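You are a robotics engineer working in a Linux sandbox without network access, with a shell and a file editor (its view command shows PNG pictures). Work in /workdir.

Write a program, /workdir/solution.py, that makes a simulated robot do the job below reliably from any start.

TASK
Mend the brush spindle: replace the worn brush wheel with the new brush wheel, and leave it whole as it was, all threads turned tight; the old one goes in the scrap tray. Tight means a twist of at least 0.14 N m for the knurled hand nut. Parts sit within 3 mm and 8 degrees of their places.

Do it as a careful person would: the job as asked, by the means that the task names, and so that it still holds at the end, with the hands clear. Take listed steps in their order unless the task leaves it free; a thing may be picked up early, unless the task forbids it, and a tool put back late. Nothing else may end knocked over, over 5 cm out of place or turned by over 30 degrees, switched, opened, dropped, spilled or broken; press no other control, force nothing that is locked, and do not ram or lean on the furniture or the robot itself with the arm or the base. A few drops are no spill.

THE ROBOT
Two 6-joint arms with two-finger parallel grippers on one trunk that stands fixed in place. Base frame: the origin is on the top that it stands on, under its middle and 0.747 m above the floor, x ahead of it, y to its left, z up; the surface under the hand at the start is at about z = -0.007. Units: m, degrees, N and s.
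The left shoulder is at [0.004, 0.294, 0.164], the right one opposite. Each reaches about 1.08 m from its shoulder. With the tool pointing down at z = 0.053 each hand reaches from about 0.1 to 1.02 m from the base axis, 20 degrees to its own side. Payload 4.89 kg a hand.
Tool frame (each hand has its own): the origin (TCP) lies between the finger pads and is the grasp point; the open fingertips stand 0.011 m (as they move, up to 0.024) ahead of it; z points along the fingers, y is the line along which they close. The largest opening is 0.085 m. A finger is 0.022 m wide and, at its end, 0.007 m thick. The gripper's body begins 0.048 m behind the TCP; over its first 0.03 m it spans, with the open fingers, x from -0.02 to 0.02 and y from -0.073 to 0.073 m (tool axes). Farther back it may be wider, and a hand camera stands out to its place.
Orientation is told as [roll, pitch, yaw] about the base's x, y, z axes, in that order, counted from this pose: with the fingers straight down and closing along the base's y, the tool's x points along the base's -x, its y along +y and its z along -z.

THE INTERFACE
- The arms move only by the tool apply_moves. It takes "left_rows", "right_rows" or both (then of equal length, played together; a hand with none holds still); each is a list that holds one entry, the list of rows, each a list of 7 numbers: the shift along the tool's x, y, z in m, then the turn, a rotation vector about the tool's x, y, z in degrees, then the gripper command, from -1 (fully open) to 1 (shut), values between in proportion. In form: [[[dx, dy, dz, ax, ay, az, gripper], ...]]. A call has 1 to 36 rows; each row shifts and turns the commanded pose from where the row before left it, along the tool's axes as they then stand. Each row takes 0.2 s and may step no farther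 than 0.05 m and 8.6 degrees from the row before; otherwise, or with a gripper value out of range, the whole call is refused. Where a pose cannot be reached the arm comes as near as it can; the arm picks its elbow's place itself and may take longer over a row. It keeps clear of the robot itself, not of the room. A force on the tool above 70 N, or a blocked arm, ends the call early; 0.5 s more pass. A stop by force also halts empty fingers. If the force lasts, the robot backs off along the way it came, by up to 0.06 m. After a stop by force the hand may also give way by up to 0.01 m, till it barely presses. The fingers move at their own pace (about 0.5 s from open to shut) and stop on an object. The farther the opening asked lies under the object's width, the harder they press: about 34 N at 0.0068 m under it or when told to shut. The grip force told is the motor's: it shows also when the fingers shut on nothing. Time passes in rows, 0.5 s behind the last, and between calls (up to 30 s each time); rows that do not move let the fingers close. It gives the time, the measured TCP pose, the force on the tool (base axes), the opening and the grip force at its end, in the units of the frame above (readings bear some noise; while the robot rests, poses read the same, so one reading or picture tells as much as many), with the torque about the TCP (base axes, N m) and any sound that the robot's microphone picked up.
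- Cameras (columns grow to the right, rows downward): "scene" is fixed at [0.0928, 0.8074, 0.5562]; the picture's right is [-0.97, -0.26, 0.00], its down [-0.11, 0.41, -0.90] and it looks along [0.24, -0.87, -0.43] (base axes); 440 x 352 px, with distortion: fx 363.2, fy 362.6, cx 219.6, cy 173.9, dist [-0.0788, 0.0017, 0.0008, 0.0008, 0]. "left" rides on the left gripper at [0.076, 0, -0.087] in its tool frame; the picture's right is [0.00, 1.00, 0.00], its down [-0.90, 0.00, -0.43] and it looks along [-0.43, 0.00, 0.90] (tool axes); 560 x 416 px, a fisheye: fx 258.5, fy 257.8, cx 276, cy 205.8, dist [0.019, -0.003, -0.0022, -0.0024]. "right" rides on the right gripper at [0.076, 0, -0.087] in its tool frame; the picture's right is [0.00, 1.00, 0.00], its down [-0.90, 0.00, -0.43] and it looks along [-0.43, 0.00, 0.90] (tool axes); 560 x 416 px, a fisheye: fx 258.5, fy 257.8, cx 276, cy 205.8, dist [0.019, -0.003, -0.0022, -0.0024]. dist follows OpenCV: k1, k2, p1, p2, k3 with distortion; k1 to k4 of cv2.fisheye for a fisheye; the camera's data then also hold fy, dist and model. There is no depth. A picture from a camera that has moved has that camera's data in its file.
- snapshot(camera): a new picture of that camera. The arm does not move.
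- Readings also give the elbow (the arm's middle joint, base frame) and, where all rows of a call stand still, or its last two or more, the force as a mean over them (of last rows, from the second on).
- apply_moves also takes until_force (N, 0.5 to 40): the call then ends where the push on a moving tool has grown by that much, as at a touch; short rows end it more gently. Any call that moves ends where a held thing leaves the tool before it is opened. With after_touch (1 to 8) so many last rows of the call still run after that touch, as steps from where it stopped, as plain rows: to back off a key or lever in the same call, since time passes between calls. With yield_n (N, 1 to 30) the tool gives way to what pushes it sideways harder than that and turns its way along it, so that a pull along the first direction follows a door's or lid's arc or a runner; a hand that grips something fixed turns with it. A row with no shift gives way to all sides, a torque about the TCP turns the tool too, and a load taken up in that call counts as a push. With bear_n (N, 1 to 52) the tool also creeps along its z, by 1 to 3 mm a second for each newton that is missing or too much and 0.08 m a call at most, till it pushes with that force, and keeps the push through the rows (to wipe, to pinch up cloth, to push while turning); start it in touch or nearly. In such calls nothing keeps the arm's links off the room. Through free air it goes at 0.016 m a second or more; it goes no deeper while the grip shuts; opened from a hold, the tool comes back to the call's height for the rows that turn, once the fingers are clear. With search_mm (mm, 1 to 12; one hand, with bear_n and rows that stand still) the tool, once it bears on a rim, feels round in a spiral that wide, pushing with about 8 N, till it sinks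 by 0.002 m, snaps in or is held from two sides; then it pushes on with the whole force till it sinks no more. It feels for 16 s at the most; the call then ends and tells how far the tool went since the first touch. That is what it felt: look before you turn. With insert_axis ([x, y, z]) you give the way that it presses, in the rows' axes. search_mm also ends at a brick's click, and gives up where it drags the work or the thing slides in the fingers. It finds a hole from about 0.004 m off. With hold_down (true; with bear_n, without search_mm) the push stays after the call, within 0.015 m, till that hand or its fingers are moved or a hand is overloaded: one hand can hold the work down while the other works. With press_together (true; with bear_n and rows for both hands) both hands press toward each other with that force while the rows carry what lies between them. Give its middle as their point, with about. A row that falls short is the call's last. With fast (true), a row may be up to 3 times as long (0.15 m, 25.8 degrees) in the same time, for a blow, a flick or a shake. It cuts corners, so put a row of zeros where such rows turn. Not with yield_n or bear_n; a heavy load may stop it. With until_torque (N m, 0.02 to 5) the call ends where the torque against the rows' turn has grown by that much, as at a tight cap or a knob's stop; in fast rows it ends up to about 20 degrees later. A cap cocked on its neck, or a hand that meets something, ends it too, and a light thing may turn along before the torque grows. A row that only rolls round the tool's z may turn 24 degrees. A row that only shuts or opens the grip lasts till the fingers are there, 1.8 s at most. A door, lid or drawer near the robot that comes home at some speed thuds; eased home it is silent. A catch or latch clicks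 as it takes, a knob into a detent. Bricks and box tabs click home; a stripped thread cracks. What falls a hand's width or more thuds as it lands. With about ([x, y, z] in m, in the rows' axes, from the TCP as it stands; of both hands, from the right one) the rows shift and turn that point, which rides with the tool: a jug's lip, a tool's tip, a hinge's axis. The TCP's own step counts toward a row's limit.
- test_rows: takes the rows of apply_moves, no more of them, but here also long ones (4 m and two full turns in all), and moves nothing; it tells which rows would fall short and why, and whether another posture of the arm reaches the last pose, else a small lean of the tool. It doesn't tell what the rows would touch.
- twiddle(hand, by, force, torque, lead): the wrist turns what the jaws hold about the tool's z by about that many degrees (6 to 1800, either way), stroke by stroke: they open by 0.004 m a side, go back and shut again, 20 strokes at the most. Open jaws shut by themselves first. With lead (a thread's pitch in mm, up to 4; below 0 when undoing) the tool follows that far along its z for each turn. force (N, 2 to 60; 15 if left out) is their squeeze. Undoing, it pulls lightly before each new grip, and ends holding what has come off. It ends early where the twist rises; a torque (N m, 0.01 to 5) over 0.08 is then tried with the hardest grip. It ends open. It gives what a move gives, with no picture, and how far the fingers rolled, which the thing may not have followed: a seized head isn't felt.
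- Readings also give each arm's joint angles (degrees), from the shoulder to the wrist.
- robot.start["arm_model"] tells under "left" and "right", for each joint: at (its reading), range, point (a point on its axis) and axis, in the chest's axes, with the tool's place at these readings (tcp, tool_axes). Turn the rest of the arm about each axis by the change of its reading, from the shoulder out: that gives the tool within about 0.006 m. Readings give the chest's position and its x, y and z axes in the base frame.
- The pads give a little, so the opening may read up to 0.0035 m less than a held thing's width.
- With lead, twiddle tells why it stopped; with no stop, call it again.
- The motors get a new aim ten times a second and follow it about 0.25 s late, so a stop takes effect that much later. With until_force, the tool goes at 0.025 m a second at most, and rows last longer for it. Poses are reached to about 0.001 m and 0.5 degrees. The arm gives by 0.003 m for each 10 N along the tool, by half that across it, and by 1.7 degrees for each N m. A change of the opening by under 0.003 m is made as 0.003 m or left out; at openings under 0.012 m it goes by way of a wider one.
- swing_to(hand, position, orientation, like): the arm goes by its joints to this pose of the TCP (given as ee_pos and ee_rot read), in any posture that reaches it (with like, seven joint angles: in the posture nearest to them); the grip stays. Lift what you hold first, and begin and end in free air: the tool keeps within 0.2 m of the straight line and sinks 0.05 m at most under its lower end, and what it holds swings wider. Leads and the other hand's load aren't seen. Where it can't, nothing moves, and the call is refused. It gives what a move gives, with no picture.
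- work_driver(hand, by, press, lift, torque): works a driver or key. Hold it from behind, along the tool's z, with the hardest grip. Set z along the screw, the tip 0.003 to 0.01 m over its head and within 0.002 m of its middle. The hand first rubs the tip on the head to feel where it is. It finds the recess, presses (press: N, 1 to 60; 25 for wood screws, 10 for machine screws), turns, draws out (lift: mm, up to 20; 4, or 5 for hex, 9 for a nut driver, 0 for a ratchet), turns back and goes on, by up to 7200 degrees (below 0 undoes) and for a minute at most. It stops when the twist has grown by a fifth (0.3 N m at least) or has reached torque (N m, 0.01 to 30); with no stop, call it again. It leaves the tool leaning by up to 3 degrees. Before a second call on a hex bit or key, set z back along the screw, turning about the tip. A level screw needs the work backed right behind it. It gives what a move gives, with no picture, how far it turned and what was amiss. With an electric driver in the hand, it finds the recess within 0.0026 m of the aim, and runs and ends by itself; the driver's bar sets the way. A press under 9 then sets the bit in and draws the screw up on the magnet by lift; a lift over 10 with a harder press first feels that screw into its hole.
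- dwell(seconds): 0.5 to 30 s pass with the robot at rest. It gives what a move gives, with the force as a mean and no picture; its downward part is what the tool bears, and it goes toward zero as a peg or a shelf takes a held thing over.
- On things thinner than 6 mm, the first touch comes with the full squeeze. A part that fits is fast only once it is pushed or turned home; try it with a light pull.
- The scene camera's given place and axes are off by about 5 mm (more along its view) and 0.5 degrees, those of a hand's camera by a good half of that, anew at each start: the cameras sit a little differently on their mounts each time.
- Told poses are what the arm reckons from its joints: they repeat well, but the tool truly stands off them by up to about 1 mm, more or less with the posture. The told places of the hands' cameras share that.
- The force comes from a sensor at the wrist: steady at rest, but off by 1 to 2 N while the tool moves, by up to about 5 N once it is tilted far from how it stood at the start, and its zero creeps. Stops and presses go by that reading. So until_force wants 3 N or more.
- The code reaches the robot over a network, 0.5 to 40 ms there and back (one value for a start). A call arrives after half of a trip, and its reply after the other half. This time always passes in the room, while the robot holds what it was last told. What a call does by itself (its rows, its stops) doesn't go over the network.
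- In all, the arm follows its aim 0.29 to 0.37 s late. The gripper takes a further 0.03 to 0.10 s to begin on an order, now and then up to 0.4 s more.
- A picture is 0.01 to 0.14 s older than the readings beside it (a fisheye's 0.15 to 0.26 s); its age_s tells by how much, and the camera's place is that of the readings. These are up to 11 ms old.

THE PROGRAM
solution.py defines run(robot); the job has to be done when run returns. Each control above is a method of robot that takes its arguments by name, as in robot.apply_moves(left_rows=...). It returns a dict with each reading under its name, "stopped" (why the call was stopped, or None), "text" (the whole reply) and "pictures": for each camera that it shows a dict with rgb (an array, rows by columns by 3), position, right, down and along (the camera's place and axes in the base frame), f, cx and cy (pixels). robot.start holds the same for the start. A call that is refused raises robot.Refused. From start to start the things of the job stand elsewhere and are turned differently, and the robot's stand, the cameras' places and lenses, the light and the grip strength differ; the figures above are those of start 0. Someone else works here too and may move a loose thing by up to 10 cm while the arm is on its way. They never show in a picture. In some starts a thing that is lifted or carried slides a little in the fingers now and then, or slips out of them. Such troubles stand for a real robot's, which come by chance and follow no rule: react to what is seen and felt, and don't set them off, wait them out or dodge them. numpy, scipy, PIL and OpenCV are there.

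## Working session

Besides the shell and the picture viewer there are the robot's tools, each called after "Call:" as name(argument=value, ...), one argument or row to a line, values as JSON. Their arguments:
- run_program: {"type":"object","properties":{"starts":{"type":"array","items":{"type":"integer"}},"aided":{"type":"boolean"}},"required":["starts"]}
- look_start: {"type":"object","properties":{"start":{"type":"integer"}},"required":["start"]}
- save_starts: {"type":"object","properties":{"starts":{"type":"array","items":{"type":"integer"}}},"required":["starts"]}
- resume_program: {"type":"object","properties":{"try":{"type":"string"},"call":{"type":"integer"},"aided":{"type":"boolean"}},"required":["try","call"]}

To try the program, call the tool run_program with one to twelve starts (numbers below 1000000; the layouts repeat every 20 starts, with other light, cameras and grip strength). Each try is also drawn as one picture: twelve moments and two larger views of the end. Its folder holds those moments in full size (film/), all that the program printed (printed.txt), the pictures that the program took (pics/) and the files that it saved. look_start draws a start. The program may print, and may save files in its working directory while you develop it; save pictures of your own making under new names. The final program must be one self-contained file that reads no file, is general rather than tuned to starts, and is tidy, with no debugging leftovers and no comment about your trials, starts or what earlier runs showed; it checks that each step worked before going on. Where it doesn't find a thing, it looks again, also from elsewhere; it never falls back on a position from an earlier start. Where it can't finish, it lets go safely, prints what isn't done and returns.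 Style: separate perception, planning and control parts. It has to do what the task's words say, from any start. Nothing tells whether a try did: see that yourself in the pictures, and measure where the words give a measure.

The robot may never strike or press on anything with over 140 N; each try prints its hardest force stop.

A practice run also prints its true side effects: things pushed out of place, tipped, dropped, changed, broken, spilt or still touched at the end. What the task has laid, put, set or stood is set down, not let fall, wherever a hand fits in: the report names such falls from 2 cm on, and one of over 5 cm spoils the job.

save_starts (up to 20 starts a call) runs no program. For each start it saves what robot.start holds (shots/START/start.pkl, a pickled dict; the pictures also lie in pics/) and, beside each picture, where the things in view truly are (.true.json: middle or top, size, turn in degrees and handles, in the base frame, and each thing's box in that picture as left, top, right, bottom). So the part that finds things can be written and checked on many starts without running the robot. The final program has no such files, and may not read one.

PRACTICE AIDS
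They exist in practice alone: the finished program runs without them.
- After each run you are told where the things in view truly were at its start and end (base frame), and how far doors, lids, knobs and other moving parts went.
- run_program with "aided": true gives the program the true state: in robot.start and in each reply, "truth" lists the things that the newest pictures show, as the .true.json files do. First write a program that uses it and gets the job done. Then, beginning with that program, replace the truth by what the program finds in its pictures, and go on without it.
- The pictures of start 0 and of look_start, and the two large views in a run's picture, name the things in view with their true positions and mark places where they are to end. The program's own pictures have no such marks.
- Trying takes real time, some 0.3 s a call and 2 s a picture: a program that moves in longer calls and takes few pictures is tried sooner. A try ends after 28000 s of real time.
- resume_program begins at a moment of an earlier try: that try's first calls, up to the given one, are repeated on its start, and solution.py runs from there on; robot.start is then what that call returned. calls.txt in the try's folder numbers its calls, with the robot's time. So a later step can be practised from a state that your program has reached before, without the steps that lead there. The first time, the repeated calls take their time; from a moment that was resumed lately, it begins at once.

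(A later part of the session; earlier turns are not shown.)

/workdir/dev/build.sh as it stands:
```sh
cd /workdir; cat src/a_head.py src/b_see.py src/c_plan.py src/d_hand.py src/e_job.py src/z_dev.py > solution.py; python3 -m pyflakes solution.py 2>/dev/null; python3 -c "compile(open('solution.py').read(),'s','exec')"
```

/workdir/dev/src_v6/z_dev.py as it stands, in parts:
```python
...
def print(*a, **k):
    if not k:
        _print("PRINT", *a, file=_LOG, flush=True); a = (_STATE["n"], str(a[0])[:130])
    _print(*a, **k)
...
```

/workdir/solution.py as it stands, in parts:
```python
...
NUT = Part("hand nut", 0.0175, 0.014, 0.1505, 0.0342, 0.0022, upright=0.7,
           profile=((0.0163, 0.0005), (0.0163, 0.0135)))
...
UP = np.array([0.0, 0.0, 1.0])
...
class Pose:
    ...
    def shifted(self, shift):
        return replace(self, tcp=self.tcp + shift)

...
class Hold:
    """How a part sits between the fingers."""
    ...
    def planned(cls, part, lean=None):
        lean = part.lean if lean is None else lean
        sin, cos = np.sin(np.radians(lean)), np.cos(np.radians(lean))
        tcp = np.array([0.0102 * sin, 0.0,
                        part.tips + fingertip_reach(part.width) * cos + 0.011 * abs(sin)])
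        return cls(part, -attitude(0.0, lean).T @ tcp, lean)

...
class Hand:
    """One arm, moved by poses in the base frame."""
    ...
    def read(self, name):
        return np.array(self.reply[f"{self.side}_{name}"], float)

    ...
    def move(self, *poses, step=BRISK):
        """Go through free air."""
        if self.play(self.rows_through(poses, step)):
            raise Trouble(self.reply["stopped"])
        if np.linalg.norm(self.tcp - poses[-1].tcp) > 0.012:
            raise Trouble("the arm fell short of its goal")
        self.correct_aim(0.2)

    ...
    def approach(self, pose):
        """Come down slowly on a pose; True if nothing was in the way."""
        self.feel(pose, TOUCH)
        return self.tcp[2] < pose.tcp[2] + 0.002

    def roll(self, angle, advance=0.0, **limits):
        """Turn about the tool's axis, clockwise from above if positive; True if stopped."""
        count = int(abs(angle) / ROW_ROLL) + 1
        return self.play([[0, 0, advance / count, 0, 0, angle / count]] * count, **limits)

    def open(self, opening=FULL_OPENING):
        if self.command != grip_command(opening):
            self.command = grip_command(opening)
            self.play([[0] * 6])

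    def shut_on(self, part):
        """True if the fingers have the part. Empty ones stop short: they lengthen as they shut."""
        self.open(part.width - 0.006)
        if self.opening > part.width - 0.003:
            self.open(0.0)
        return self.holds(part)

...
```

View /tmp/ends.png

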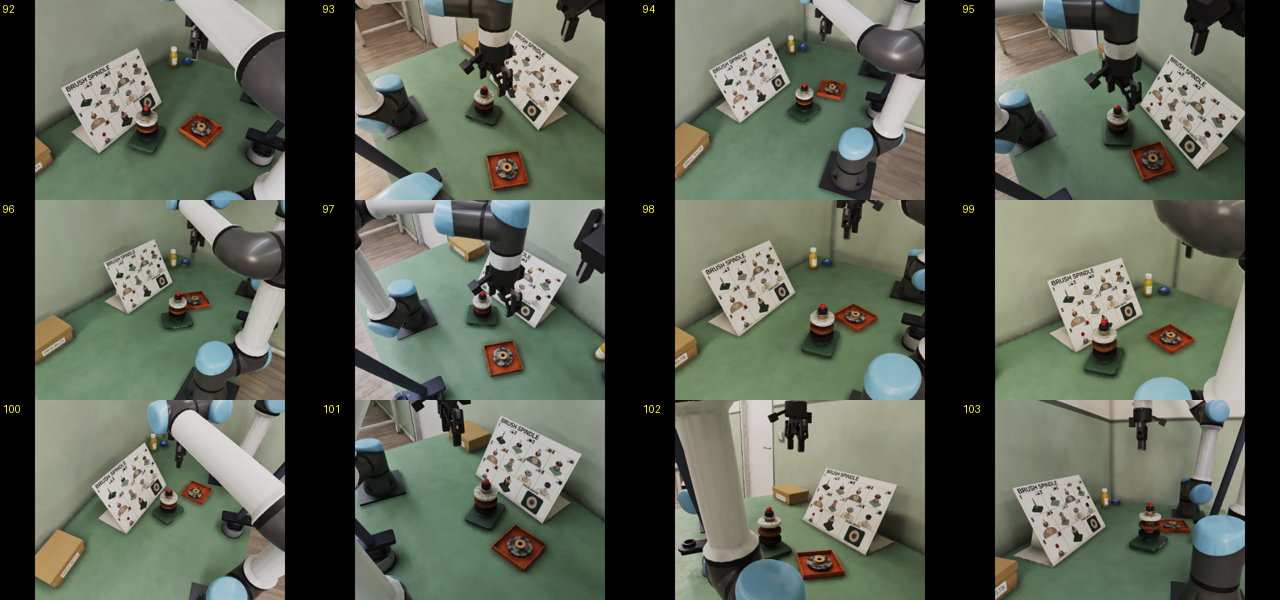

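Call:
resume_program(
  try="042_start98",
  call=489,
)

```text
start 98: the program ran to its end; ended at 752 s after 32 calls; force stops 0; side effects: none; picture: runs/043_start98/film.png
truly, at the start (base frame, m): spindle stand middle [0.339, 0.157, 0.079], turned -83.0 degrees; black brush wheel middle [0.339, 0.157, 0.047], turned -83.0 degrees; new brush wheel middle [0.472, 0.031, 0.003], turned -172.0 degrees; buffing wheel middle [0.339, 0.157, 0.119], turned -83.0 degrees; clamp flange middle [0.339, 0.157, 0.136], turned -83.0 degrees; knurled hand nut middle [0.339, 0.157, 0.149], turned -83.0 degrees; end cap middle [0.339, 0.157, 0.167], turned -83.0 degrees; worn brush wheel middle [0.339, 0.157, 0.083], turned -83.0 degrees; scrap tray inside top [0.265, -0.061, -0.005], turned -113.0 degrees; leaflet middle [0.73, 0.055, 0.123], turned -95.0 degrees; scrap tray middle [0.265, -0.061, 0.002], turned -113.0 degrees
truly, at the end (base frame, m): spindle stand middle [0.339, 0.157, 0.079], turned -83.0 degrees; black brush wheel middle [0.338, 0.157, 0.047], turned -83.0 degrees; new brush wheel middle [0.339, 0.157, 0.083], turned -143.0 degrees; buffing wheel middle [0.339, 0.157, 0.119], turned -84.0 degrees; clamp flange middle [0.339, 0.157, 0.136], turned -77.0 degrees; knurled hand nut middle [0.339, 0.157, 0.149], turned -153.0 degrees; end cap middle [0.339, 0.157, 0.167], turned 11.0 degrees; worn brush wheel middle [0.266, -0.061, 0.007], turned -82.0 degrees; scrap tray inside top [0.265, -0.061, -0.005], turned -113.0 degrees; scrap tray middle [0.265, -0.061, 0.002], turned -113.0 degrees
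False
1 [-0.02, -0.01, 0.01, 0.01, 0.0, 0.0, -0.01]
-1 [0.01, 0.0, 0.0, 0.0, 0.0, 0.0, 0.0, 0.0, -0.01, -0.01, -0.01, -0.01, -0.01, 0.0, 0.0, 0.0, 0.0, -0.02, -0.01, 0.0, -0.01, 0.0]
```

```bash
cd /workdir; cp dev/final_v2.py solution.py; cat >> solution.py <<'E'

def run(robot):
    hand = Hand(robot, "left")
    pose = Hold.planned(NUT).pose(np.array([0.339, 0.157, 0.142]), 0.0)
    hand.move(pose.shifted(0.15 * UP), pose.shifted(0.05 * UP))
    hand.open(NUT.width + 0.018); hand.approach(pose); print(hand.shut_on(NUT))
    for sign, n in ((1, 10), (-1, 22)):
        out = []
        for _ in range(n):
            hand.roll(sign * 1.0); out.append(float(hand.read("ft_torque")[2]))
            if sign > 0 and out[-1] > 0.14: break
        print(sign, out)
E
```

```text
(no output)
```

Call:
resume_program(
  try="042_start98",
  call=489,
)

```text
start 98: the program ran to its end; ended at 748 s after 28 calls; force stops 0; side effects: bs nut is still touched; picture: runs/044_start98/film.png
truly, at the start (base frame, m): spindle stand middle [0.339, 0.157, 0.079], turned -83.0 degrees; black brush wheel middle [0.339, 0.157, 0.047], turned -83.0 degrees; new brush wheel middle [0.472, 0.031, 0.003], turned -172.0 degrees; buffing wheel middle [0.339, 0.157, 0.119], turned -83.0 degrees; clamp flange middle [0.339, 0.157, 0.136], turned -83.0 degrees; knurled hand nut middle [0.339, 0.157, 0.149], turned -83.0 degrees; end cap middle [0.339, 0.157, 0.167], turned -83.0 degrees; worn brush wheel middle [0.339, 0.157, 0.083], turned -83.0 degrees; scrap tray inside top [0.265, -0.061, -0.005], turned -113.0 degrees; leaflet middle [0.73, 0.055, 0.123], turned -95.0 degrees; scrap tray middle [0.265, -0.061, 0.002], turned -113.0 degrees
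truly, at the end (base frame, m): spindle stand middle [0.339, 0.157, 0.079], turned -83.0 degrees; black brush wheel middle [0.338, 0.157, 0.047], turned -83.0 degrees; new brush wheel middle [0.339, 0.157, 0.083], turned -143.0 degrees; buffing wheel middle [0.339, 0.157, 0.119], turned -84.0 degrees; clamp flange middle [0.339, 0.157, 0.136], turned -77.0 degrees; knurled hand nut middle [0.339, 0.157, 0.149], turned -134.0 degrees; end cap middle [0.339, 0.157, 0.167], turned 11.0 degrees; worn brush wheel middle [0.266, -0.061, 0.007], turned -82.0 degrees; scrap tray inside top [0.265, -0.061, -0.005], turned -113.0 degrees; scrap tray middle [0.265, -0.061, 0.002], turned -113.0 degrees; leaflet middle [0.73, 0.055, 0.123], turned -95.0 degrees
True
1 [0.22]
-1 [0.02, -0.25, -0.25, -0.24, -0.25, -0.26, -0.24, -0.22, -0.22, -0.23, -0.2, -0.21, -0.21, -0.19, -0.16, -0.16, -0.17, -0.15, -0.13, -0.15, -0.13, -0.13]
```

```bash
cd /workdir; cp dev/final_v2.py solution.py; tail -12 solution.py
```

```text
            raise Trouble("the end cap did not snap on")


def run(robot):
    job = Job(robot)
    steps = list(job.steps())
    for index, (name, step) in enumerate(steps):
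        if not job.attempt(step):
            job.give_up()
            print("Not done: " + "; ".join(name for name, _ in steps[index:]))
            return
    print("The spindle is mended and the worn wheel lies in the scrap tray.")
```

Call:
run_program(
  starts=[104,105,106,107,108,109,110,111,112,113,114,115],
)

```text
start 104: the program ran to its end; ended at 775 s after 515 calls; force stops 0; side effects: none; picture: runs/045_start104/film.png
truly, at the start (base frame, m): spindle stand middle [0.254, 0.011, 0.082], turned -92.0 degrees; black brush wheel middle [0.254, 0.011, 0.051], turned -92.0 degrees; new brush wheel middle [0.291, 0.171, 0.007], turned -135.0 degrees; buffing wheel middle [0.254, 0.011, 0.122], turned -92.0 degrees; clamp flange middle [0.254, 0.011, 0.139], turned -92.0 degrees; knurled hand nut middle [0.254, 0.011, 0.152], turned -92.0 degrees; end cap middle [0.254, 0.011, 0.17], turned -92.0 degrees; worn brush wheel middle [0.254, 0.011, 0.086], turned -92.0 degrees; scrap tray inside top [0.235, -0.205, -0.002], turned -135.0 degrees; leaflet middle [0.596, 0.004, 0.127], turned -89.0 degrees; bearing oil bottle cap middle [0.536, -0.537, 0.114], turned -103.0 degrees; bearing oil bottle middle [0.536, -0.537, 0.057], turned -103.0 degrees; scrap tray middle [0.235, -0.205, 0.005], turned -135.0 degrees
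truly, at the end (base frame, m): spindle stand middle [0.254, 0.011, 0.082], turned -93.0 degrees; black brush wheel middle [0.254, 0.011, 0.051], turned -93.0 degrees; new brush wheel middle [0.255, 0.011, 0.086], turned -154.0 degrees; buffing wheel middle [0.255, 0.011, 0.122], turned -95.0 degrees; clamp flange middle [0.254, 0.011, 0.139], turned -63.0 degrees; knurled hand nut middle [0.254, 0.011, 0.152], turned -172.0 degrees; end cap middle [0.254, 0.011, 0.17], turned -169.0 degrees; worn brush wheel middle [0.235, -0.201, 0.011], turned -93.0 degrees; scrap tray inside top [0.235, -0.205, -0.002], turned -135.0 degrees; leaflet middle [0.596, 0.004, 0.127], turned -89.0 degrees
Setback: the spacer slid in the fingers
Setback: the spacer slid in the fingers
Setback: stopped in row 10 (left hand): the held thing left the tool; the commanded pose is now the measured one
The spindle is mended and the worn wheel lies in the scrap tray.

start 105: the program ran to its end; ended at 766 s after 479 calls; force stops 0; side effects: none; picture: runs/045_start105/film.png
truly, at the start (base frame, m): spindle stand middle [0.235, 0.122, 0.081], turned -81.0 degrees; black brush wheel middle [0.235, 0.122, 0.05], turned -81.0 degrees; new brush wheel middle [0.275, 0.291, 0.006], turned -82.0 degrees; buffing wheel middle [0.235, 0.122, 0.121], turned -81.0 degrees; clamp flange middle [0.235, 0.122, 0.138], turned -81.0 degrees; knurled hand nut middle [0.235, 0.122, 0.151], turned -81.0 degrees; end cap middle [0.235, 0.122, 0.169], turned -81.0 degrees; worn brush wheel middle [0.235, 0.122, 0.085], turned -81.0 degrees; scrap tray inside top [0.19, -0.107, -0.003], turned -78.0 degrees; bearing oil bottle cap middle [0.711, -0.321, 0.113], turned -81.0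 degrees; leaflet middle [0.521, 0.227, 0.126], turned -68.0 degrees; bearing oil bottle middle [0.711, -0.321, 0.056], turned -81.0 degrees
truly, at the end (base frame, m): spindle stand middle [0.235, 0.122, 0.081], turned -81.0 degrees; black brush wheel middle [0.235, 0.122, 0.05], turned -81.0 degrees; new brush wheel middle [0.235, 0.122, 0.085], turned -82.0 degrees; buffing wheel middle [0.235, 0.122, 0.121], turned -81.0 degrees; clamp flange middle [0.235, 0.122, 0.138], turned -111.0 degrees; knurled hand nut middle [0.235, 0.122, 0.151], turned -91.0 degrees; end cap middle [0.235, 0.122, 0.169], turned -79.0 degrees; worn brush wheel middle [0.191, -0.105, 0.01], turned -80.0 degrees; scrap tray inside top [0.19, -0.107, -0.003], turned -78.0 degrees; scrap tray middle [0.19, -0.107, 0.004], turned -78.0 degrees; leaflet middle [0.521, 0.227, 0.126], turned -68.0 degrees
Setback: the new brush wheel did not go down the shaft
The spindle is mended and the worn wheel lies in the scrap tray.

start 106: the program ran to its end; ended at 1843 s after 1245 calls; force stops 0; side effects: none; picture: runs/045_start106/film.png
truly, at the start (base frame, m): spindle stand middle [0.295, 0.135, 0.08], turned -112.0 degrees; black brush wheel middle [0.295, 0.135, 0.049], turned -112.0 degrees; new brush wheel middle [0.328, 0.328, 0.005], turned -162.0 degrees; buffing wheel middle [0.295, 0.135, 0.12], turned -112.0 degrees; clamp flange middle [0.295, 0.135, 0.137], turned -112.0 degrees; knurled hand nut middle [0.295, 0.135, 0.15], turned -112.0 degrees; end cap middle [0.295, 0.135, 0.168], turned -112.0 degrees; worn brush wheel middle [0.295, 0.135, 0.084], turned -112.0 degrees; scrap tray inside top [0.13, -0.092, -0.004], turned -155.0 degrees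; leaflet middle [0.519, 0.03, 0.125], turned -133.0 degrees
truly, at the end (base frame, m): spindle stand middle [0.295, 0.135, 0.08], turned -112.0 degrees; black brush wheel middle [0.295, 0.136, 0.049], turned -112.0 degrees; new brush wheel middle [0.328, 0.328, 0.005], turned -162.0 degrees; brass spacer middle [0.295, 0.135, 0.103], turned -112.0 degrees; buffing wheel middle [0.286, -0.027, 0.005], turned 171.0 degrees; clamp flange middle [0.41, 0.4, -0.003], turned -112.0 degrees; knurled hand nut middle [0.45, 0.3, -0.001], turned -14.0 degrees; end cap middle [0.414, 0.24, 0.0], turned -113.0 degrees; worn brush wheel middle [0.295, 0.135, 0.085], turned -112.0 degrees; scrap tray inside top [0.13, -0.092, -0.004], turned -155.0 degrees; leaflet middle [0.521, 0.029, 0.125], turned -132.0 degrees; scrap tray middle [0.13, -0.092, 0.003], turned -155.0 degrees
Setback: stopped in row 14 (left hand): the held thing left the tool; the commanded pose is now the measured one
Setback: the buffing wheel was not found where it can be gripped
Setback: the buffing wheel was not found where it can be gripped
Setback: the buffing wheel was not found where it can be gripped
Setback: the buffing wheel was not found where it can be gripped
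Setback: the buffing wheel was not found where it can be gripped
Setback: the buffing wheel was not found where it can be gripped
Setback: the buffing wheel was not found where it can be gripped
Not done: take off the buffing wheel; take off the spacer; lay the worn brush wheel in the scrap tray; fit the new brush wheel; fit the spacer and the buffing wheel; fit the clamp flange; screw the hand nut tight; press the end cap on; make sure that the worn brush wheel is still in the tray

start 107: the program ran to its end; ended at 705 s after 461 calls; force stops 0; side effects: none; picture: runs/045_start107/film.png
truly, at the start (base frame, m): spindle stand middle [0.32, -0.024, 0.078], turned -33.0 degrees; black brush wheel middle [0.32, -0.024, 0.047], turned -33.0 degrees; new brush wheel middle [0.333, 0.199, 0.003], turned 66.0 degrees; buffing wheel middle [0.32, -0.024, 0.118], turned -33.0 degrees; clamp flange middle [0.32, -0.024, 0.135], turned -33.0 degrees; knurled hand nut middle [0.32, -0.024, 0.148], turned -33.0 degrees; end cap middle [0.32, -0.024, 0.166], turned -33.0 degrees; worn brush wheel middle [0.32, -0.024, 0.083], turned -33.0 degrees; scrap tray inside top [0.364, -0.239, -0.006], turned -112.0 degrees; leaflet middle [0.575, 0.013, 0.123], turned -89.0 degrees
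truly, at the end (base frame, m): spindle stand middle [0.32, -0.024, 0.078], turned -33.0 degrees; black brush wheel middle [0.32, -0.024, 0.047], turned -33.0 degrees; new brush wheel middle [0.32, -0.023, 0.083], turned 93.0 degrees; buffing wheel middle [0.32, -0.023, 0.118], turned -33.0 degrees; clamp flange middle [0.32, -0.023, 0.135], turned -17.0 degrees; knurled hand nut middle [0.32, -0.024, 0.148], turned -73.0 degrees; end cap middle [0.32, -0.024, 0.166], turned -30.0 degrees; worn brush wheel middle [0.366, -0.238, 0.007], turned -107.0 degrees; scrap tray inside top [0.364, -0.239, -0.006], turned -112.0 degrees; leaflet middle [0.575, 0.013, 0.123], turned -89.0 degrees
Setback: stopped in row 35 (left hand): the held thing left the tool; the commanded pose is now the measured one
The spindle is mended and the worn wheel lies in the scrap tray.

start 108: the program ran to its end; ended at 635 s after 416 calls; force stops 0; side effects: none; picture: runs/045_start108/film.png
truly, at the start (base frame, m): spindle stand middle [0.349, 0.12, 0.08], turned -98.0 degrees; black brush wheel middle [0.349, 0.12, 0.048], turned -98.0 degrees; new brush wheel middle [0.309, 0.282, 0.004], turned -148.0 degrees; buffing wheel middle [0.349, 0.12, 0.12], turned -98.0 degrees; clamp flange middle [0.349, 0.12, 0.137], turned -98.0 degrees; knurled hand nut middle [0.349, 0.12, 0.149], turned -98.0 degrees; end cap middle [0.349, 0.12, 0.168], turned -98.0 degrees; worn brush wheel middle [0.349, 0.12, 0.084], turned -98.0 degrees; scrap tray inside top [0.338, -0.115, -0.004], turned -85.0 degrees; leaflet middle [0.599, 0.256, 0.124], turned -74.0 degrees
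truly, at the end (base frame, m): spindle stand middle [0.349, 0.12, 0.08], turned -98.0 degrees; black brush wheel middle [0.349, 0.12, 0.048], turned -98.0 degrees; new brush wheel middle [0.35, 0.12, 0.084], turned -159.0 degrees; buffing wheel middle [0.35, 0.12, 0.12], turned -101.0 degrees; clamp flange middle [0.35, 0.12, 0.137], turned -98.0 degrees; knurled hand nut middle [0.349, 0.12, 0.149], turned 174.0 degrees; end cap middle [0.349, 0.12, 0.168], turned -131.0 degrees; worn brush wheel middle [0.34, -0.112, 0.008], turned -98.0 degrees; scrap tray inside top [0.338, -0.115, -0.004], turned -85.0 degrees; scrap tray middle [0.338, -0.115, 0.003], turned -85.0 degrees
The spindle is mended and the worn wheel lies in the scrap tray.

start 109: the program ran to its end; ended at 651 s after 424 calls; force stops 0; side effects: none; picture: runs/045_start109/film.png
truly, at the start (base frame, m): spindle stand middle [0.253, 0.093, 0.086], turned -51.0 degrees; black brush wheel middle [0.253, 0.093, 0.055], turned -51.0 degrees; new brush wheel middle [0.204, 0.284, 0.011], turned -49.0 degrees; buffing wheel middle [0.253, 0.093, 0.127], turned -51.0 degrees; clamp flange middle [0.253, 0.093, 0.144], turned -51.0 degrees; knurled hand nut middle [0.253, 0.093, 0.156], turned -51.0 degrees; end cap middle [0.253, 0.093, 0.174], turned -51.0 degrees; worn brush wheel middle [0.253, 0.093, 0.091], turned -51.0 degrees; scrap tray inside top [0.273, -0.093, 0.002], turned -80.0 degrees; leaflet middle [0.531, 0.082, 0.131], turned -85.0 degrees; bearing oil bottle cap middle [0.713, -0.339, 0.118], turned -78.0 degrees
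truly, at the end (base frame, m): spindle stand middle [0.253, 0.093, 0.086], turned -51.0 degrees; black brush wheel middle [0.253, 0.093, 0.055], turned -51.0 degrees; new brush wheel middle [0.253, 0.092, 0.091], turned -51.0 degrees; buffing wheel middle [0.253, 0.092, 0.127], turned -49.0 degrees; clamp flange middle [0.253, 0.092, 0.144], turned -34.0 degrees; knurled hand nut middle [0.253, 0.093, 0.156], turned 169.0 degrees; end cap middle [0.253, 0.093, 0.174], turned -53.0 degrees; worn brush wheel middle [0.274, -0.095, 0.015], turned -18.0 degrees; scrap tray inside top [0.273, -0.093, 0.002], turned -80.0 degrees; leaflet middle [0.531, 0.082, 0.131], turned -85.0 degrees; scrap tray middle [0.273, -0.093, 0.009], turned -80.0 degrees
The spindle is mended and the worn wheel lies in the scrap tray.

start 110: the program ran to its end; ended at 681 s after 437 calls; force stops 0; side effects: none; picture: runs/045_start110/film.png
truly, at the start (base frame, m): spindle stand middle [0.452, 0.096, 0.088], turned -88.0 degrees; black brush wheel middle [0.452, 0.096, 0.056], turned -88.0 degrees; new brush wheel middle [0.253, 0.027, 0.012], turned 96.0 degrees; buffing wheel middle [0.452, 0.096, 0.128], turned -88.0 degrees; clamp flange middle [0.452, 0.096, 0.145], turned -88.0 degrees; knurled hand nut middle [0.452, 0.096, 0.158], turned -88.0 degrees; end cap middle [0.452, 0.096, 0.176], turned -88.0 degrees; worn brush wheel middle [0.452, 0.096, 0.092], turned -88.0 degrees; scrap tray inside top [0.443, -0.1, 0.004], turned -101.0 degrees; leaflet middle [0.716, 0.114, 0.132], turned -91.0 degrees; scrap tray middle [0.443, -0.1, 0.011], turned -101.0 degrees
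truly, at the end (base frame, m): spindle stand middle [0.452, 0.096, 0.088], turned -88.0 degrees; black brush wheel middle [0.452, 0.096, 0.056], turned -88.0 degrees; new brush wheel middle [0.452, 0.096, 0.092], turned 92.0 degrees; buffing wheel middle [0.452, 0.097, 0.128], turned -89.0 degrees; clamp flange middle [0.452, 0.097, 0.145], turned -140.0 degrees; knurled hand nut middle [0.452, 0.096, 0.158], turned 157.0 degrees; end cap middle [0.452, 0.096, 0.176], turned -104.0 degrees; worn brush wheel middle [0.443, -0.094, 0.016], turned -88.0 degrees; scrap tray inside top [0.443, -0.1, 0.004], turned -101.0 degrees; scrap tray middle [0.443, -0.1, 0.011], turned -101.0 degrees
The spindle is mended and the worn wheel lies in the scrap tray.

start 111: the program ran to its end; ended at 713 s after 459 calls; force stops 0; side effects: none; picture: runs/045_start111/film.png
truly, at the start (base frame, m): spindle stand middle [0.232, 0.207, 0.078], turned -73.0 degrees; black brush wheel middle [0.232, 0.207, 0.047], turned -73.0 degrees; new brush wheel middle [0.449, 0.143, 0.003], turned -115.0 degrees; buffing wheel middle [0.232, 0.207, 0.119], turned -73.0 degrees; clamp flange middle [0.232, 0.207, 0.136], turned -73.0 degrees; knurled hand nut middle [0.232, 0.207, 0.148], turned -73.0 degrees; end cap middle [0.232, 0.207, 0.166], turned -73.0 degrees; worn brush wheel middle [0.232, 0.207, 0.083], turned -73.0 degrees; scrap tray inside top [0.187, -0.012, -0.005], turned -128.0 degrees; leaflet middle [0.645, 0.017, 0.123], turned -99.0 degrees
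truly, at the end (base frame, m): spindle stand middle [0.232, 0.207, 0.078], turned -73.0 degrees; black brush wheel middle [0.232, 0.207, 0.047], turned -73.0 degrees; new brush wheel middle [0.232, 0.207, 0.083], turned -136.0 degrees; buffing wheel middle [0.232, 0.207, 0.119], turned -77.0 degrees; clamp flange middle [0.232, 0.207, 0.136], turned -90.0 degrees; knurled hand nut middle [0.232, 0.207, 0.148], turned -101.0 degrees; end cap middle [0.232, 0.207, 0.166], turned -58.0 degrees; worn brush wheel middle [0.192, -0.009, 0.007], turned -75.0 degrees; scrap tray inside top [0.187, -0.012, -0.005], turned -128.0 degrees; scrap tray middle [0.187, -0.012, 0.002], turned -128.0 degrees
Setback: the buffing wheel slipped in the fingers
The spindle is mended and the worn wheel lies in the scrap tray.

start 112: the program ran to its end; ended at 667 s after 414 calls; force stops 0; side effects: none; picture: runs/045_start112/film.png
truly, at the start (base frame, m): spindle stand middle [0.449, 0.137, 0.079], turned -83.0 degrees; black brush wheel middle [0.449, 0.137, 0.047], turned -83.0 degrees; new brush wheel middle [0.271, 0.149, 0.003], turned -28.0 degrees; buffing wheel middle [0.449, 0.137, 0.119], turned -83.0 degrees; clamp flange middle [0.449, 0.137, 0.136], turned -83.0 degrees; knurled hand nut middle [0.449, 0.137, 0.149], turned -83.0 degrees; end cap middle [0.449, 0.137, 0.167], turned -83.0 degrees; worn brush wheel middle [0.449, 0.137, 0.083], turned -83.0 degrees; scrap tray inside top [0.261, -0.018, -0.005], turned -105.0 degrees; leaflet middle [0.64, 0.083, 0.124], turned -99.0 degrees
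truly, at the end (base frame, m): spindle stand middle [0.449, 0.137, 0.079], turned -84.0 degrees; black brush wheel middle [0.449, 0.137, 0.047], turned -84.0 degrees; new brush wheel middle [0.449, 0.137, 0.083], turned 33.0 degrees; buffing wheel middle [0.449, 0.137, 0.119], turned -84.0 degrees; clamp flange middle [0.449, 0.137, 0.136], turned -69.0 degrees; knurled hand nut middle [0.449, 0.137, 0.149], turned 75.0 degrees; end cap middle [0.449, 0.137, 0.167], turned -80.0 degrees; worn brush wheel middle [0.263, -0.019, 0.007], turned -84.0 degrees; scrap tray inside top [0.261, -0.018, -0.005], turned -105.0 degrees; scrap tray middle [0.261, -0.018, 0.002], turned -105.0 degrees
The spindle is mended and the worn wheel lies in the scrap tray.

start 113: the program ran to its end; ended at 654 s after 419 calls; force stops 0; side effects: none; picture: runs/045_start113/film.png
truly, at the start (base frame, m): spindle stand middle [0.407, 0.209, 0.087], turned -57.0 degrees; black brush wheel middle [0.407, 0.209, 0.055], turned -57.0 degrees; new brush wheel middle [0.366, 0.372, 0.011], turned 82.0 degrees; buffing wheel middle [0.407, 0.209, 0.127], turned -57.0 degrees; clamp flange middle [0.407, 0.209, 0.144], turned -57.0 degrees; knurled hand nut middle [0.407, 0.209, 0.156], turned -57.0 degrees; end cap middle [0.407, 0.209, 0.175], turned -57.0 degrees; worn brush wheel middle [0.407, 0.209, 0.091], turned -57.0 degrees; scrap tray inside top [0.315, -0.089, 0.003], turned -114.0 degrees; spares box lid middle [0.678, 0.673, 0.065], turned -86.0 degrees; spares box middle [0.678, 0.673, 0.037], turned -86.0 degrees; scrap tray middle [0.315, -0.089, 0.01], turned -114.0 degrees
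truly, at the end (base frame, m): spindle stand middle [0.406, 0.208, 0.087], turned -57.0 degrees; black brush wheel middle [0.406, 0.208, 0.055], turned -57.0 degrees; new brush wheel middle [0.407, 0.209, 0.091], turned 62.0 degrees; buffing wheel middle [0.406, 0.209, 0.127], turned -56.0 degrees; clamp flange middle [0.407, 0.209, 0.144], turned -57.0 degrees; knurled hand nut middle [0.406, 0.208, 0.156], turned -162.0 degrees; end cap middle [0.406, 0.208, 0.175], turned -60.0 degrees; worn brush wheel middle [0.315, -0.085, 0.015], turned -57.0 degrees; scrap tray inside top [0.315, -0.089, 0.003], turned -114.0 degrees; scrap tray middle [0.315, -0.089, 0.01], turned -114.0 degrees
The spindle is mended and the worn wheel lies in the scrap tray.

start 114: the program ran to its end; ended at 669 s after 432 calls; force stops 0; side effects: none; picture: runs/045_start114/film.png
truly, at the start (base frame, m): spindle stand middle [0.368, 0.116, 0.082], turned -110.0 degrees; black brush wheel middle [0.368, 0.116, 0.05], turned -110.0 degrees; new brush wheel middle [0.357, 0.322, 0.007], turned 152.0 degrees; buffing wheel middle [0.368, 0.116, 0.122], turned -110.0 degrees; clamp flange middle [0.368, 0.116, 0.139], turned -110.0 degrees; knurled hand nut middle [0.368, 0.116, 0.152], turned -110.0 degrees; end cap middle [0.368, 0.116, 0.17], turned -110.0 degrees; worn brush wheel middle [0.368, 0.116, 0.086], turned -110.0 degrees; scrap tray inside top [0.277, -0.105, -0.002], turned -89.0 degrees; leaflet middle [0.679, 0.092, 0.127], turned -105.0 degrees
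truly, at the end (base frame, m): spindle stand middle [0.368, 0.116, 0.082], turned -110.0 degrees; black brush wheel middle [0.368, 0.116, 0.05], turned -109.0 degrees; new brush wheel middle [0.368, 0.116, 0.086], turned 133.0 degrees; buffing wheel middle [0.368, 0.116, 0.122], turned -109.0 degrees; clamp flange middle [0.368, 0.116, 0.139], turned -108.0 degrees; knurled hand nut middle [0.368, 0.116, 0.152], turned 127.0 degrees; end cap middle [0.368, 0.116, 0.17], turned -99.0 degrees; worn brush wheel middle [0.278, -0.106, 0.011], turned -108.0 degrees; scrap tray inside top [0.277, -0.105, -0.002], turned -89.0 degrees; scrap tray middle [0.277, -0.105, 0.005], turned -89.0 degrees
Setback: the spacer slipped in the fingers
The spindle is mended and the worn wheel lies in the scrap tray.

start 115: the program ran to its end; ended at 665 s after 421 calls; force stops 0; side effects: none; picture: runs/045_start115/film.png
truly, at the start (base frame, m): spindle stand middle [0.391, 0.118, 0.079], turned -127.0 degrees; black brush wheel middle [0.391, 0.118, 0.047], turned -127.0 degrees; new brush wheel middle [0.21, 0.276, 0.003], turned -130.0 degrees; buffing wheel middle [0.391, 0.118, 0.119], turned -127.0 degrees; clamp flange middle [0.391, 0.118, 0.136], turned -127.0 degrees; knurled hand nut middle [0.391, 0.118, 0.149], turned -127.0 degrees; end cap middle [0.391, 0.118, 0.167], turned -127.0 degrees; worn brush wheel middle [0.391, 0.118, 0.083], turned -127.0 degrees; scrap tray inside top [0.422, -0.086, -0.005], turned -108.0 degrees; scrap tray middle [0.422, -0.086, 0.002], turned -108.0 degrees
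truly, at the end (base frame, m): spindle stand middle [0.391, 0.118, 0.079], turned -127.0 degrees; black brush wheel middle [0.391, 0.118, 0.047], turned -128.0 degrees; new brush wheel middle [0.392, 0.118, 0.083], turned -132.0 degrees; buffing wheel middle [0.391, 0.118, 0.119], turned -129.0 degrees; clamp flange middle [0.391, 0.118, 0.136], turned -128.0 degrees; knurled hand nut middle [0.391, 0.118, 0.149], turned 167.0 degrees; end cap middle [0.391, 0.118, 0.167], turned -116.0 degrees; worn brush wheel middle [0.422, -0.083, 0.007], turned -98.0 degrees; scrap tray inside top [0.422, -0.086, -0.005], turned -108.0 degrees; scrap tray middle [0.422, -0.086, 0.002], turned -108.0 degrees
The spindle is mended and the worn wheel lies in the scrap tray.
```

```bash
cd /workdir; ls runs/045_start106/pics | wc -l; ls runs/045_start106/pics | sed -n '1,400p' | grep png | tr '\n' ' ' | cut -c1-900; sed -n '135,190p' runs/045_start106/calls.txt | awk '{printf "%s:%s ", $1,substr($4,1,4)}'
```

```text
436
000_left.png 000_right.png 000_scene.png 005_left.png 008_left.png 012_left.png 015_left.png 019_left.png 023_left.png 026_left.png 029_left.png 033_left.png 037_left.png 047_left.png 068_left.png 072_left.png 1000_left.png 1003_left.png 1006_left.png 1009_left.png 1012_left.png 1015_left.png 1018_left.png 1022_left.png 1025_left.png 1034_left.png 1037_left.png 1046_left.png 1049_left.png 1058_left.png 1062_left.png 1067_left.png 1083_left.png 1089_left.png 1096_left.png 1100_left.png 1103_left.png 1112_left.png 1115_left.png 1124_left.png 1127_left.png 1136_left.png 1140_left.png 1144_left.png 1157_left.png 1161_left.png 1164_left.png 1167_left.png 1170_left.png 1173_left.png 1176_left.png 1180_left.png 1183_left.png 1192_left.png 1195_left.png 1204_left.png 1207_left.png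 1216_left.png 1220_left.png 1224_left.png 1241_left.png 1247_left.png 1253_left.png 1257_left.png 1260_left.png 1269
135:appl 136:appl 137:appl 138:appl 139:dwel 140:snap 141:appl 142:dwel 143:snap 144:test 145:appl 146:appl 147:dwel 148:snap 149:appl 150:appl 151:appl 152:appl 153:appl 154:test 155:appl 156:appl 157:appl 158:appl 159:dwel 160:snap 161:appl 162:dwel 163:snap 164:appl 165:dwel 166:snap 167:appl 168:dwel 169:snap 170:appl 171:dwel 172:snap 173:appl 174:dwel 175:snap 176:appl 177:dwel 178:snap 179:test 180:appl 181:dwel 182:snap 183:appl 184:dwel 185:snap 186:appl 187:appl 188:appl 189:appl 190:appl 
```

View /workdir/runs/045_start106/film.png

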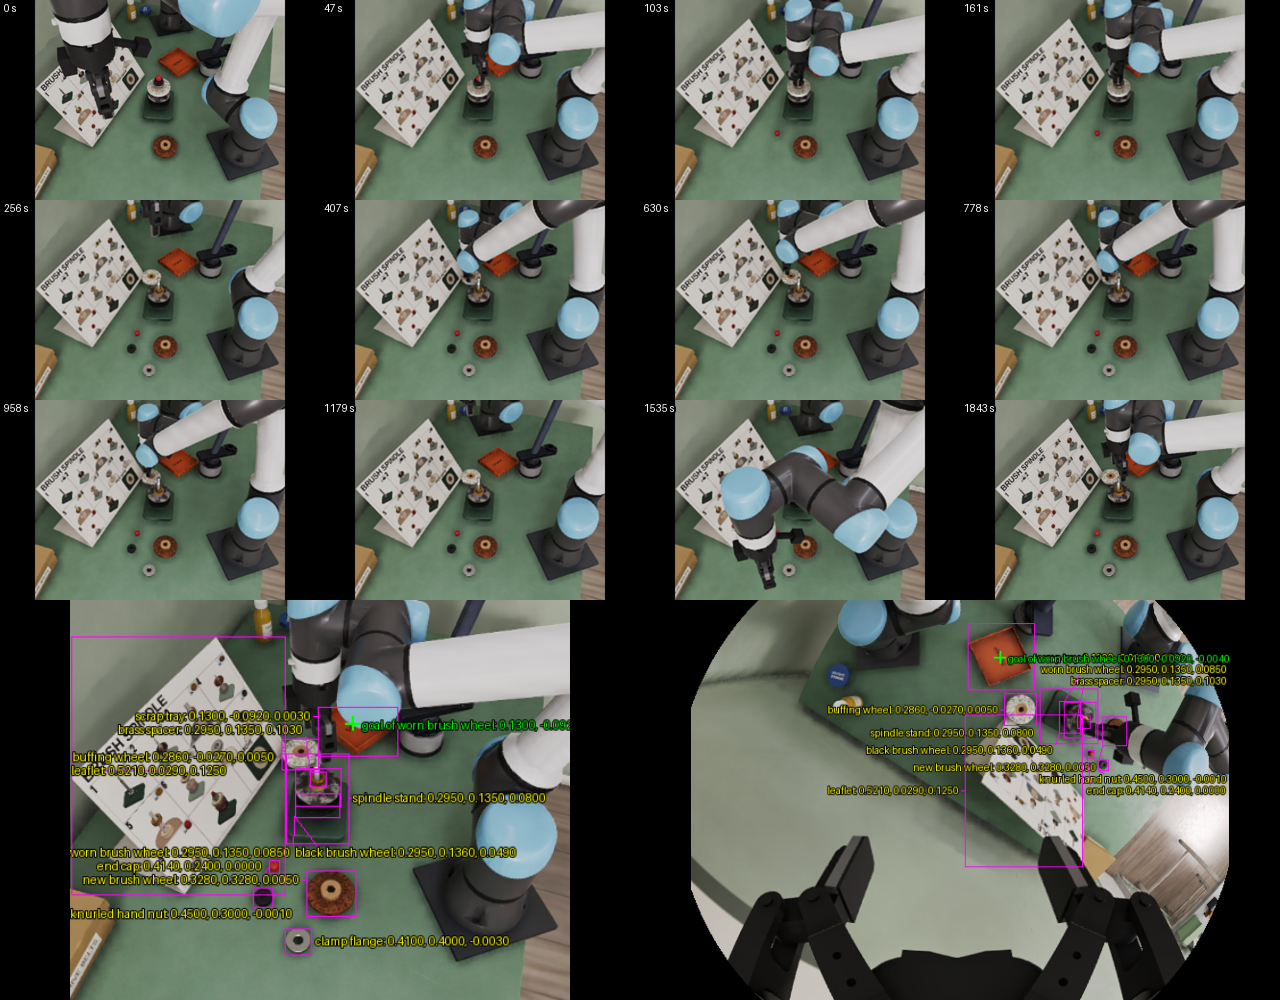

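```bash
cd /workdir; sh dev/build.sh; echo "ATTEMPTS = 3" >> solution.py; python3 - <<'E'
from PIL import Image,ImageDraw
import glob,os
F=sorted(glob.glob('runs/045_start106/pics/*_left.png'),key=lambda f:int(os.path.basename(f).split('_')[0]))
F=[f for f in F if int(os.path.basename(f).split('_')[0])>200][:6]
o=Image.new('RGB',(1260,624))
for i,f in enumerate(F):
    im=Image.open(f).convert('RGB').resize((420,312)); ImageDraw.Draw(im).text((3,3),f[-13:],fill=(255,255,0)); o.paste(im,(i%3*420,i//3*312))
o.save('/tmp/o.png')
E
```

```text
(no output)
```

View /tmp/o.png

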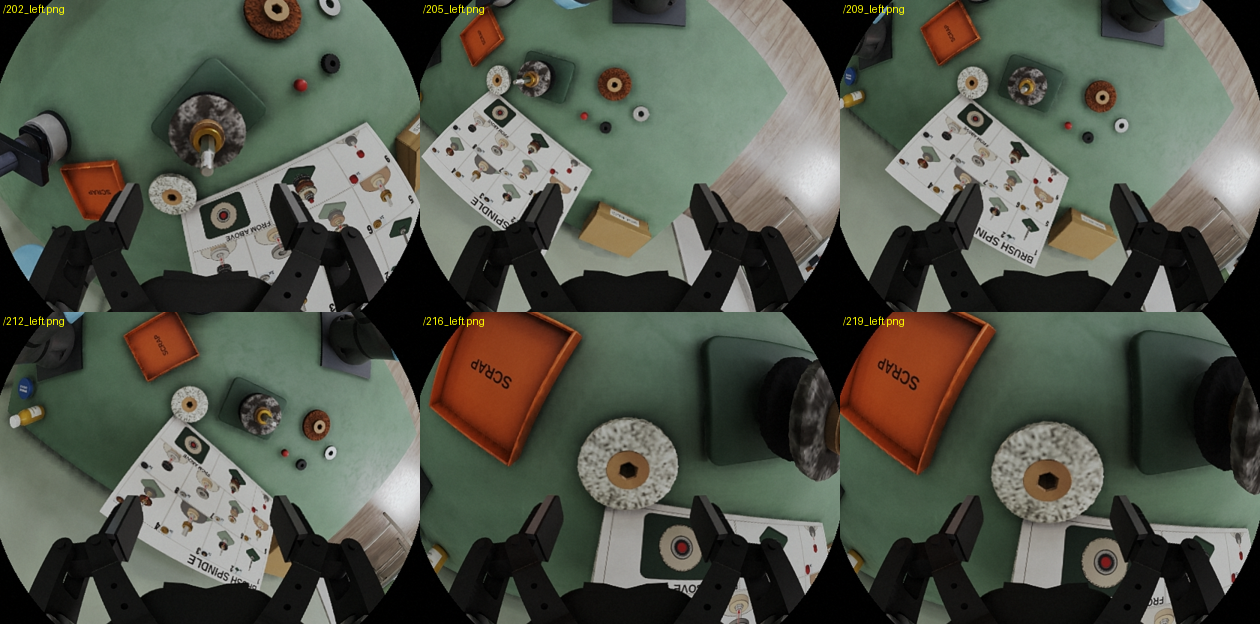

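Call:
run_program(
  starts=[106,105],
  aided=true,
)

```text
start 106: the program ran to its end; ended at 663 s after 426 calls; force stops 0; side effects: none; picture: runs/046_start106/film.png
truly, at the start (base frame, m): spindle stand middle [0.295, 0.135, 0.08], turned -112.0 degrees; black brush wheel middle [0.295, 0.135, 0.049], turned -112.0 degrees; new brush wheel middle [0.328, 0.328, 0.005], turned -162.0 degrees; buffing wheel middle [0.295, 0.135, 0.12], turned -112.0 degrees; clamp flange middle [0.295, 0.135, 0.137], turned -112.0 degrees; knurled hand nut middle [0.295, 0.135, 0.15], turned -112.0 degrees; end cap middle [0.295, 0.135, 0.168], turned -112.0 degrees; worn brush wheel middle [0.295, 0.135, 0.084], turned -112.0 degrees; scrap tray inside top [0.13, -0.092, -0.004], turned -155.0 degrees; leaflet middle [0.519, 0.03, 0.125], turned -133.0 degrees
truly, at the end (base frame, m): spindle stand middle [0.295, 0.135, 0.08], turned -112.0 degrees; black brush wheel middle [0.295, 0.136, 0.049], turned -112.0 degrees; new brush wheel middle [0.294, 0.135, 0.084], turned -175.0 degrees; buffing wheel middle [0.295, 0.135, 0.12], turned -108.0 degrees; clamp flange middle [0.295, 0.135, 0.137], turned -15.0 degrees; knurled hand nut middle [0.295, 0.135, 0.15], turned 134.0 degrees; end cap middle [0.295, 0.135, 0.168], turned -143.0 degrees; worn brush wheel middle [0.131, -0.088, 0.009], turned -105.0 degrees; scrap tray inside top [0.13, -0.092, -0.004], turned -155.0 degrees; leaflet middle [0.519, 0.03, 0.125], turned -133.0 degrees
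426 The spindle is mended and the worn wheel lies in the scrap tray.
426 robot 663.4 s, real 996 s, calls 426

start 105: the program ran to its end; ended at 671 s after 417 calls; force stops 0; side effects: none; picture: runs/046_start105/film.png
truly, at the start (base frame, m): spindle stand middle [0.235, 0.122, 0.081], turned -81.0 degrees; black brush wheel middle [0.235, 0.122, 0.05], turned -81.0 degrees; new brush wheel middle [0.275, 0.291, 0.006], turned -82.0 degrees; buffing wheel middle [0.235, 0.122, 0.121], turned -81.0 degrees; clamp flange middle [0.235, 0.122, 0.138], turned -81.0 degrees; knurled hand nut middle [0.235, 0.122, 0.151], turned -81.0 degrees; end cap middle [0.235, 0.122, 0.169], turned -81.0 degrees; worn brush wheel middle [0.235, 0.122, 0.085], turned -81.0 degrees; scrap tray inside top [0.19, -0.107, -0.003], turned -78.0 degrees; bearing oil bottle cap middle [0.711, -0.321, 0.113], turned -81.0 degrees; leaflet middle [0.521, 0.227, 0.126], turned -68.0 degrees; bearing oil bottle middle [0.711, -0.321, 0.056], turned -81.0 degrees
truly, at the end (base frame, m): spindle stand middle [0.235, 0.122, 0.081], turned -81.0 degrees; black brush wheel middle [0.235, 0.122, 0.05], turned -81.0 degrees; new brush wheel middle [0.235, 0.122, 0.085], turned -81.0 degrees; buffing wheel middle [0.235, 0.122, 0.121], turned -83.0 degrees; clamp flange middle [0.234, 0.121, 0.138], turned -80.0 degrees; knurled hand nut middle [0.235, 0.122, 0.151], turned -94.0 degrees; end cap middle [0.235, 0.122, 0.169], turned -78.0 degrees; worn brush wheel middle [0.192, -0.101, 0.01], turned -80.0 degrees; scrap tray inside top [0.19, -0.107, -0.003], turned -78.0 degrees; scrap tray middle [0.19, -0.107, 0.004], turned -78.0 degrees; leaflet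 middle [0.521, 0.227, 0.126], turned -68.0 degrees
417 The spindle is mended and the worn wheel lies in the scrap tray.
417 robot 670.5 s, real 984 s, calls 417
```

```bash
cd /workdir; cat > solution.py <<'E'
def run(robot):
    for t in robot.snapshot(camera='left')['truth']:
        if 'wheel' in t['name']: print({k:v for k,v in t.items() if k in ('name','centre','size','tilt','yaw')})
    print(robot.dwell(seconds=.5)['left_ee_pos'])
E
grep -n -B1 -A3 "def _run\|resume" dev/z_*.py | head -20
```

```text
dev/z_cap.py-3-    _print("PRINT", *a, file=_LOG, flush=True) if not k else _print(*a, **k)
dev/z_cap.py:4:def _run(robot):
dev/z_cap.py-5-    global ATTEMPTS
dev/z_cap.py-6-    job = Job(robot); hand = job.hand
dev/z_cap.py-7-    rng = np.random.default_rng(int(abs(robot.start["left_ee_pos"][0] * 1e4)))
--
dev/z_trials.py-3-    _print("PRINT", *a, file=_LOG, flush=True) if not k else _print(*a, **k)
dev/z_trials.py:4:def _run(robot):
dev/z_trials.py-5-    global ATTEMPTS
dev/z_trials.py-6-    job = Job(robot); hand = job.hand
dev/z_trials.py-7-    rng = np.random.default_rng(int(abs(robot.start["left_ee_pos"][0] * 1e4 + robot.start["left_wrist_force"][0] * 10)) + SEED)
```

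Call:
resume_program(
  try="045_start106",
  call=178,
  aided=true,
)

```text
start 106: the program ran to its end; ended at 263 s after 2 calls; force stops 0; side effects: none; picture: runs/047_start106/film.png
truly, at the start (base frame, m): spindle stand middle [0.295, 0.135, 0.08], turned -112.0 degrees; black brush wheel middle [0.295, 0.135, 0.049], turned -112.0 degrees; new brush wheel middle [0.328, 0.328, 0.005], turned -162.0 degrees; buffing wheel middle [0.295, 0.135, 0.12], turned -112.0 degrees; clamp flange middle [0.295, 0.135, 0.137], turned -112.0 degrees; knurled hand nut middle [0.295, 0.135, 0.15], turned -112.0 degrees; end cap middle [0.295, 0.135, 0.168], turned -112.0 degrees; worn brush wheel middle [0.295, 0.135, 0.084], turned -112.0 degrees; scrap tray inside top [0.13, -0.092, -0.004], turned -155.0 degrees; leaflet middle [0.519, 0.03, 0.125], turned -133.0 degrees
truly, at the end (base frame, m): spindle stand middle [0.295, 0.135, 0.08], turned -112.0 degrees; black brush wheel middle [0.295, 0.136, 0.049], turned -112.0 degrees; new brush wheel middle [0.328, 0.328, 0.005], turned -162.0 degrees; brass spacer middle [0.295, 0.135, 0.103], turned -112.0 degrees; buffing wheel middle [0.284, -0.023, 0.005], turned 171.0 degrees; clamp flange middle [0.41, 0.4, -0.003], turned -112.0 degrees; knurled hand nut middle [0.45, 0.3, -0.001], turned -14.0 degrees; end cap middle [0.414, 0.24, 0.0], turned -113.0 degrees; worn brush wheel middle [0.295, 0.135, 0.085], turned -112.0 degrees; scrap tray inside top [0.13, -0.092, -0.004], turned -155.0 degrees; leaflet middle [0.519, 0.029, 0.125], turned -132.0 degrees
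{'name': 'black brush wheel', 'centre': [0.295, 0.136, 0.049], 'size': [0.091, 0.091, 0.025], 'yaw': -112.0, 'tilt': 0}
{'name': 'new brush wheel', 'centre': [0.328, 0.328, 0.005], 'size': [0.091, 0.091, 0.025], 'yaw': -162.0, 'tilt': 0}
{'name': 'buffing wheel', 'centre': [0.284, -0.023, 0.005], 'size': [0.091, 0.091, 0.025], 'yaw': 171.0, 'tilt': 180}
{'name': 'worn brush wheel', 'centre': [0.295, 0.135, 0.085], 'size': [0.091, 0.091, 0.025], 'yaw': -112.0, 'tilt': 0}
[0.3001, 0.0198, 0.3993]
```

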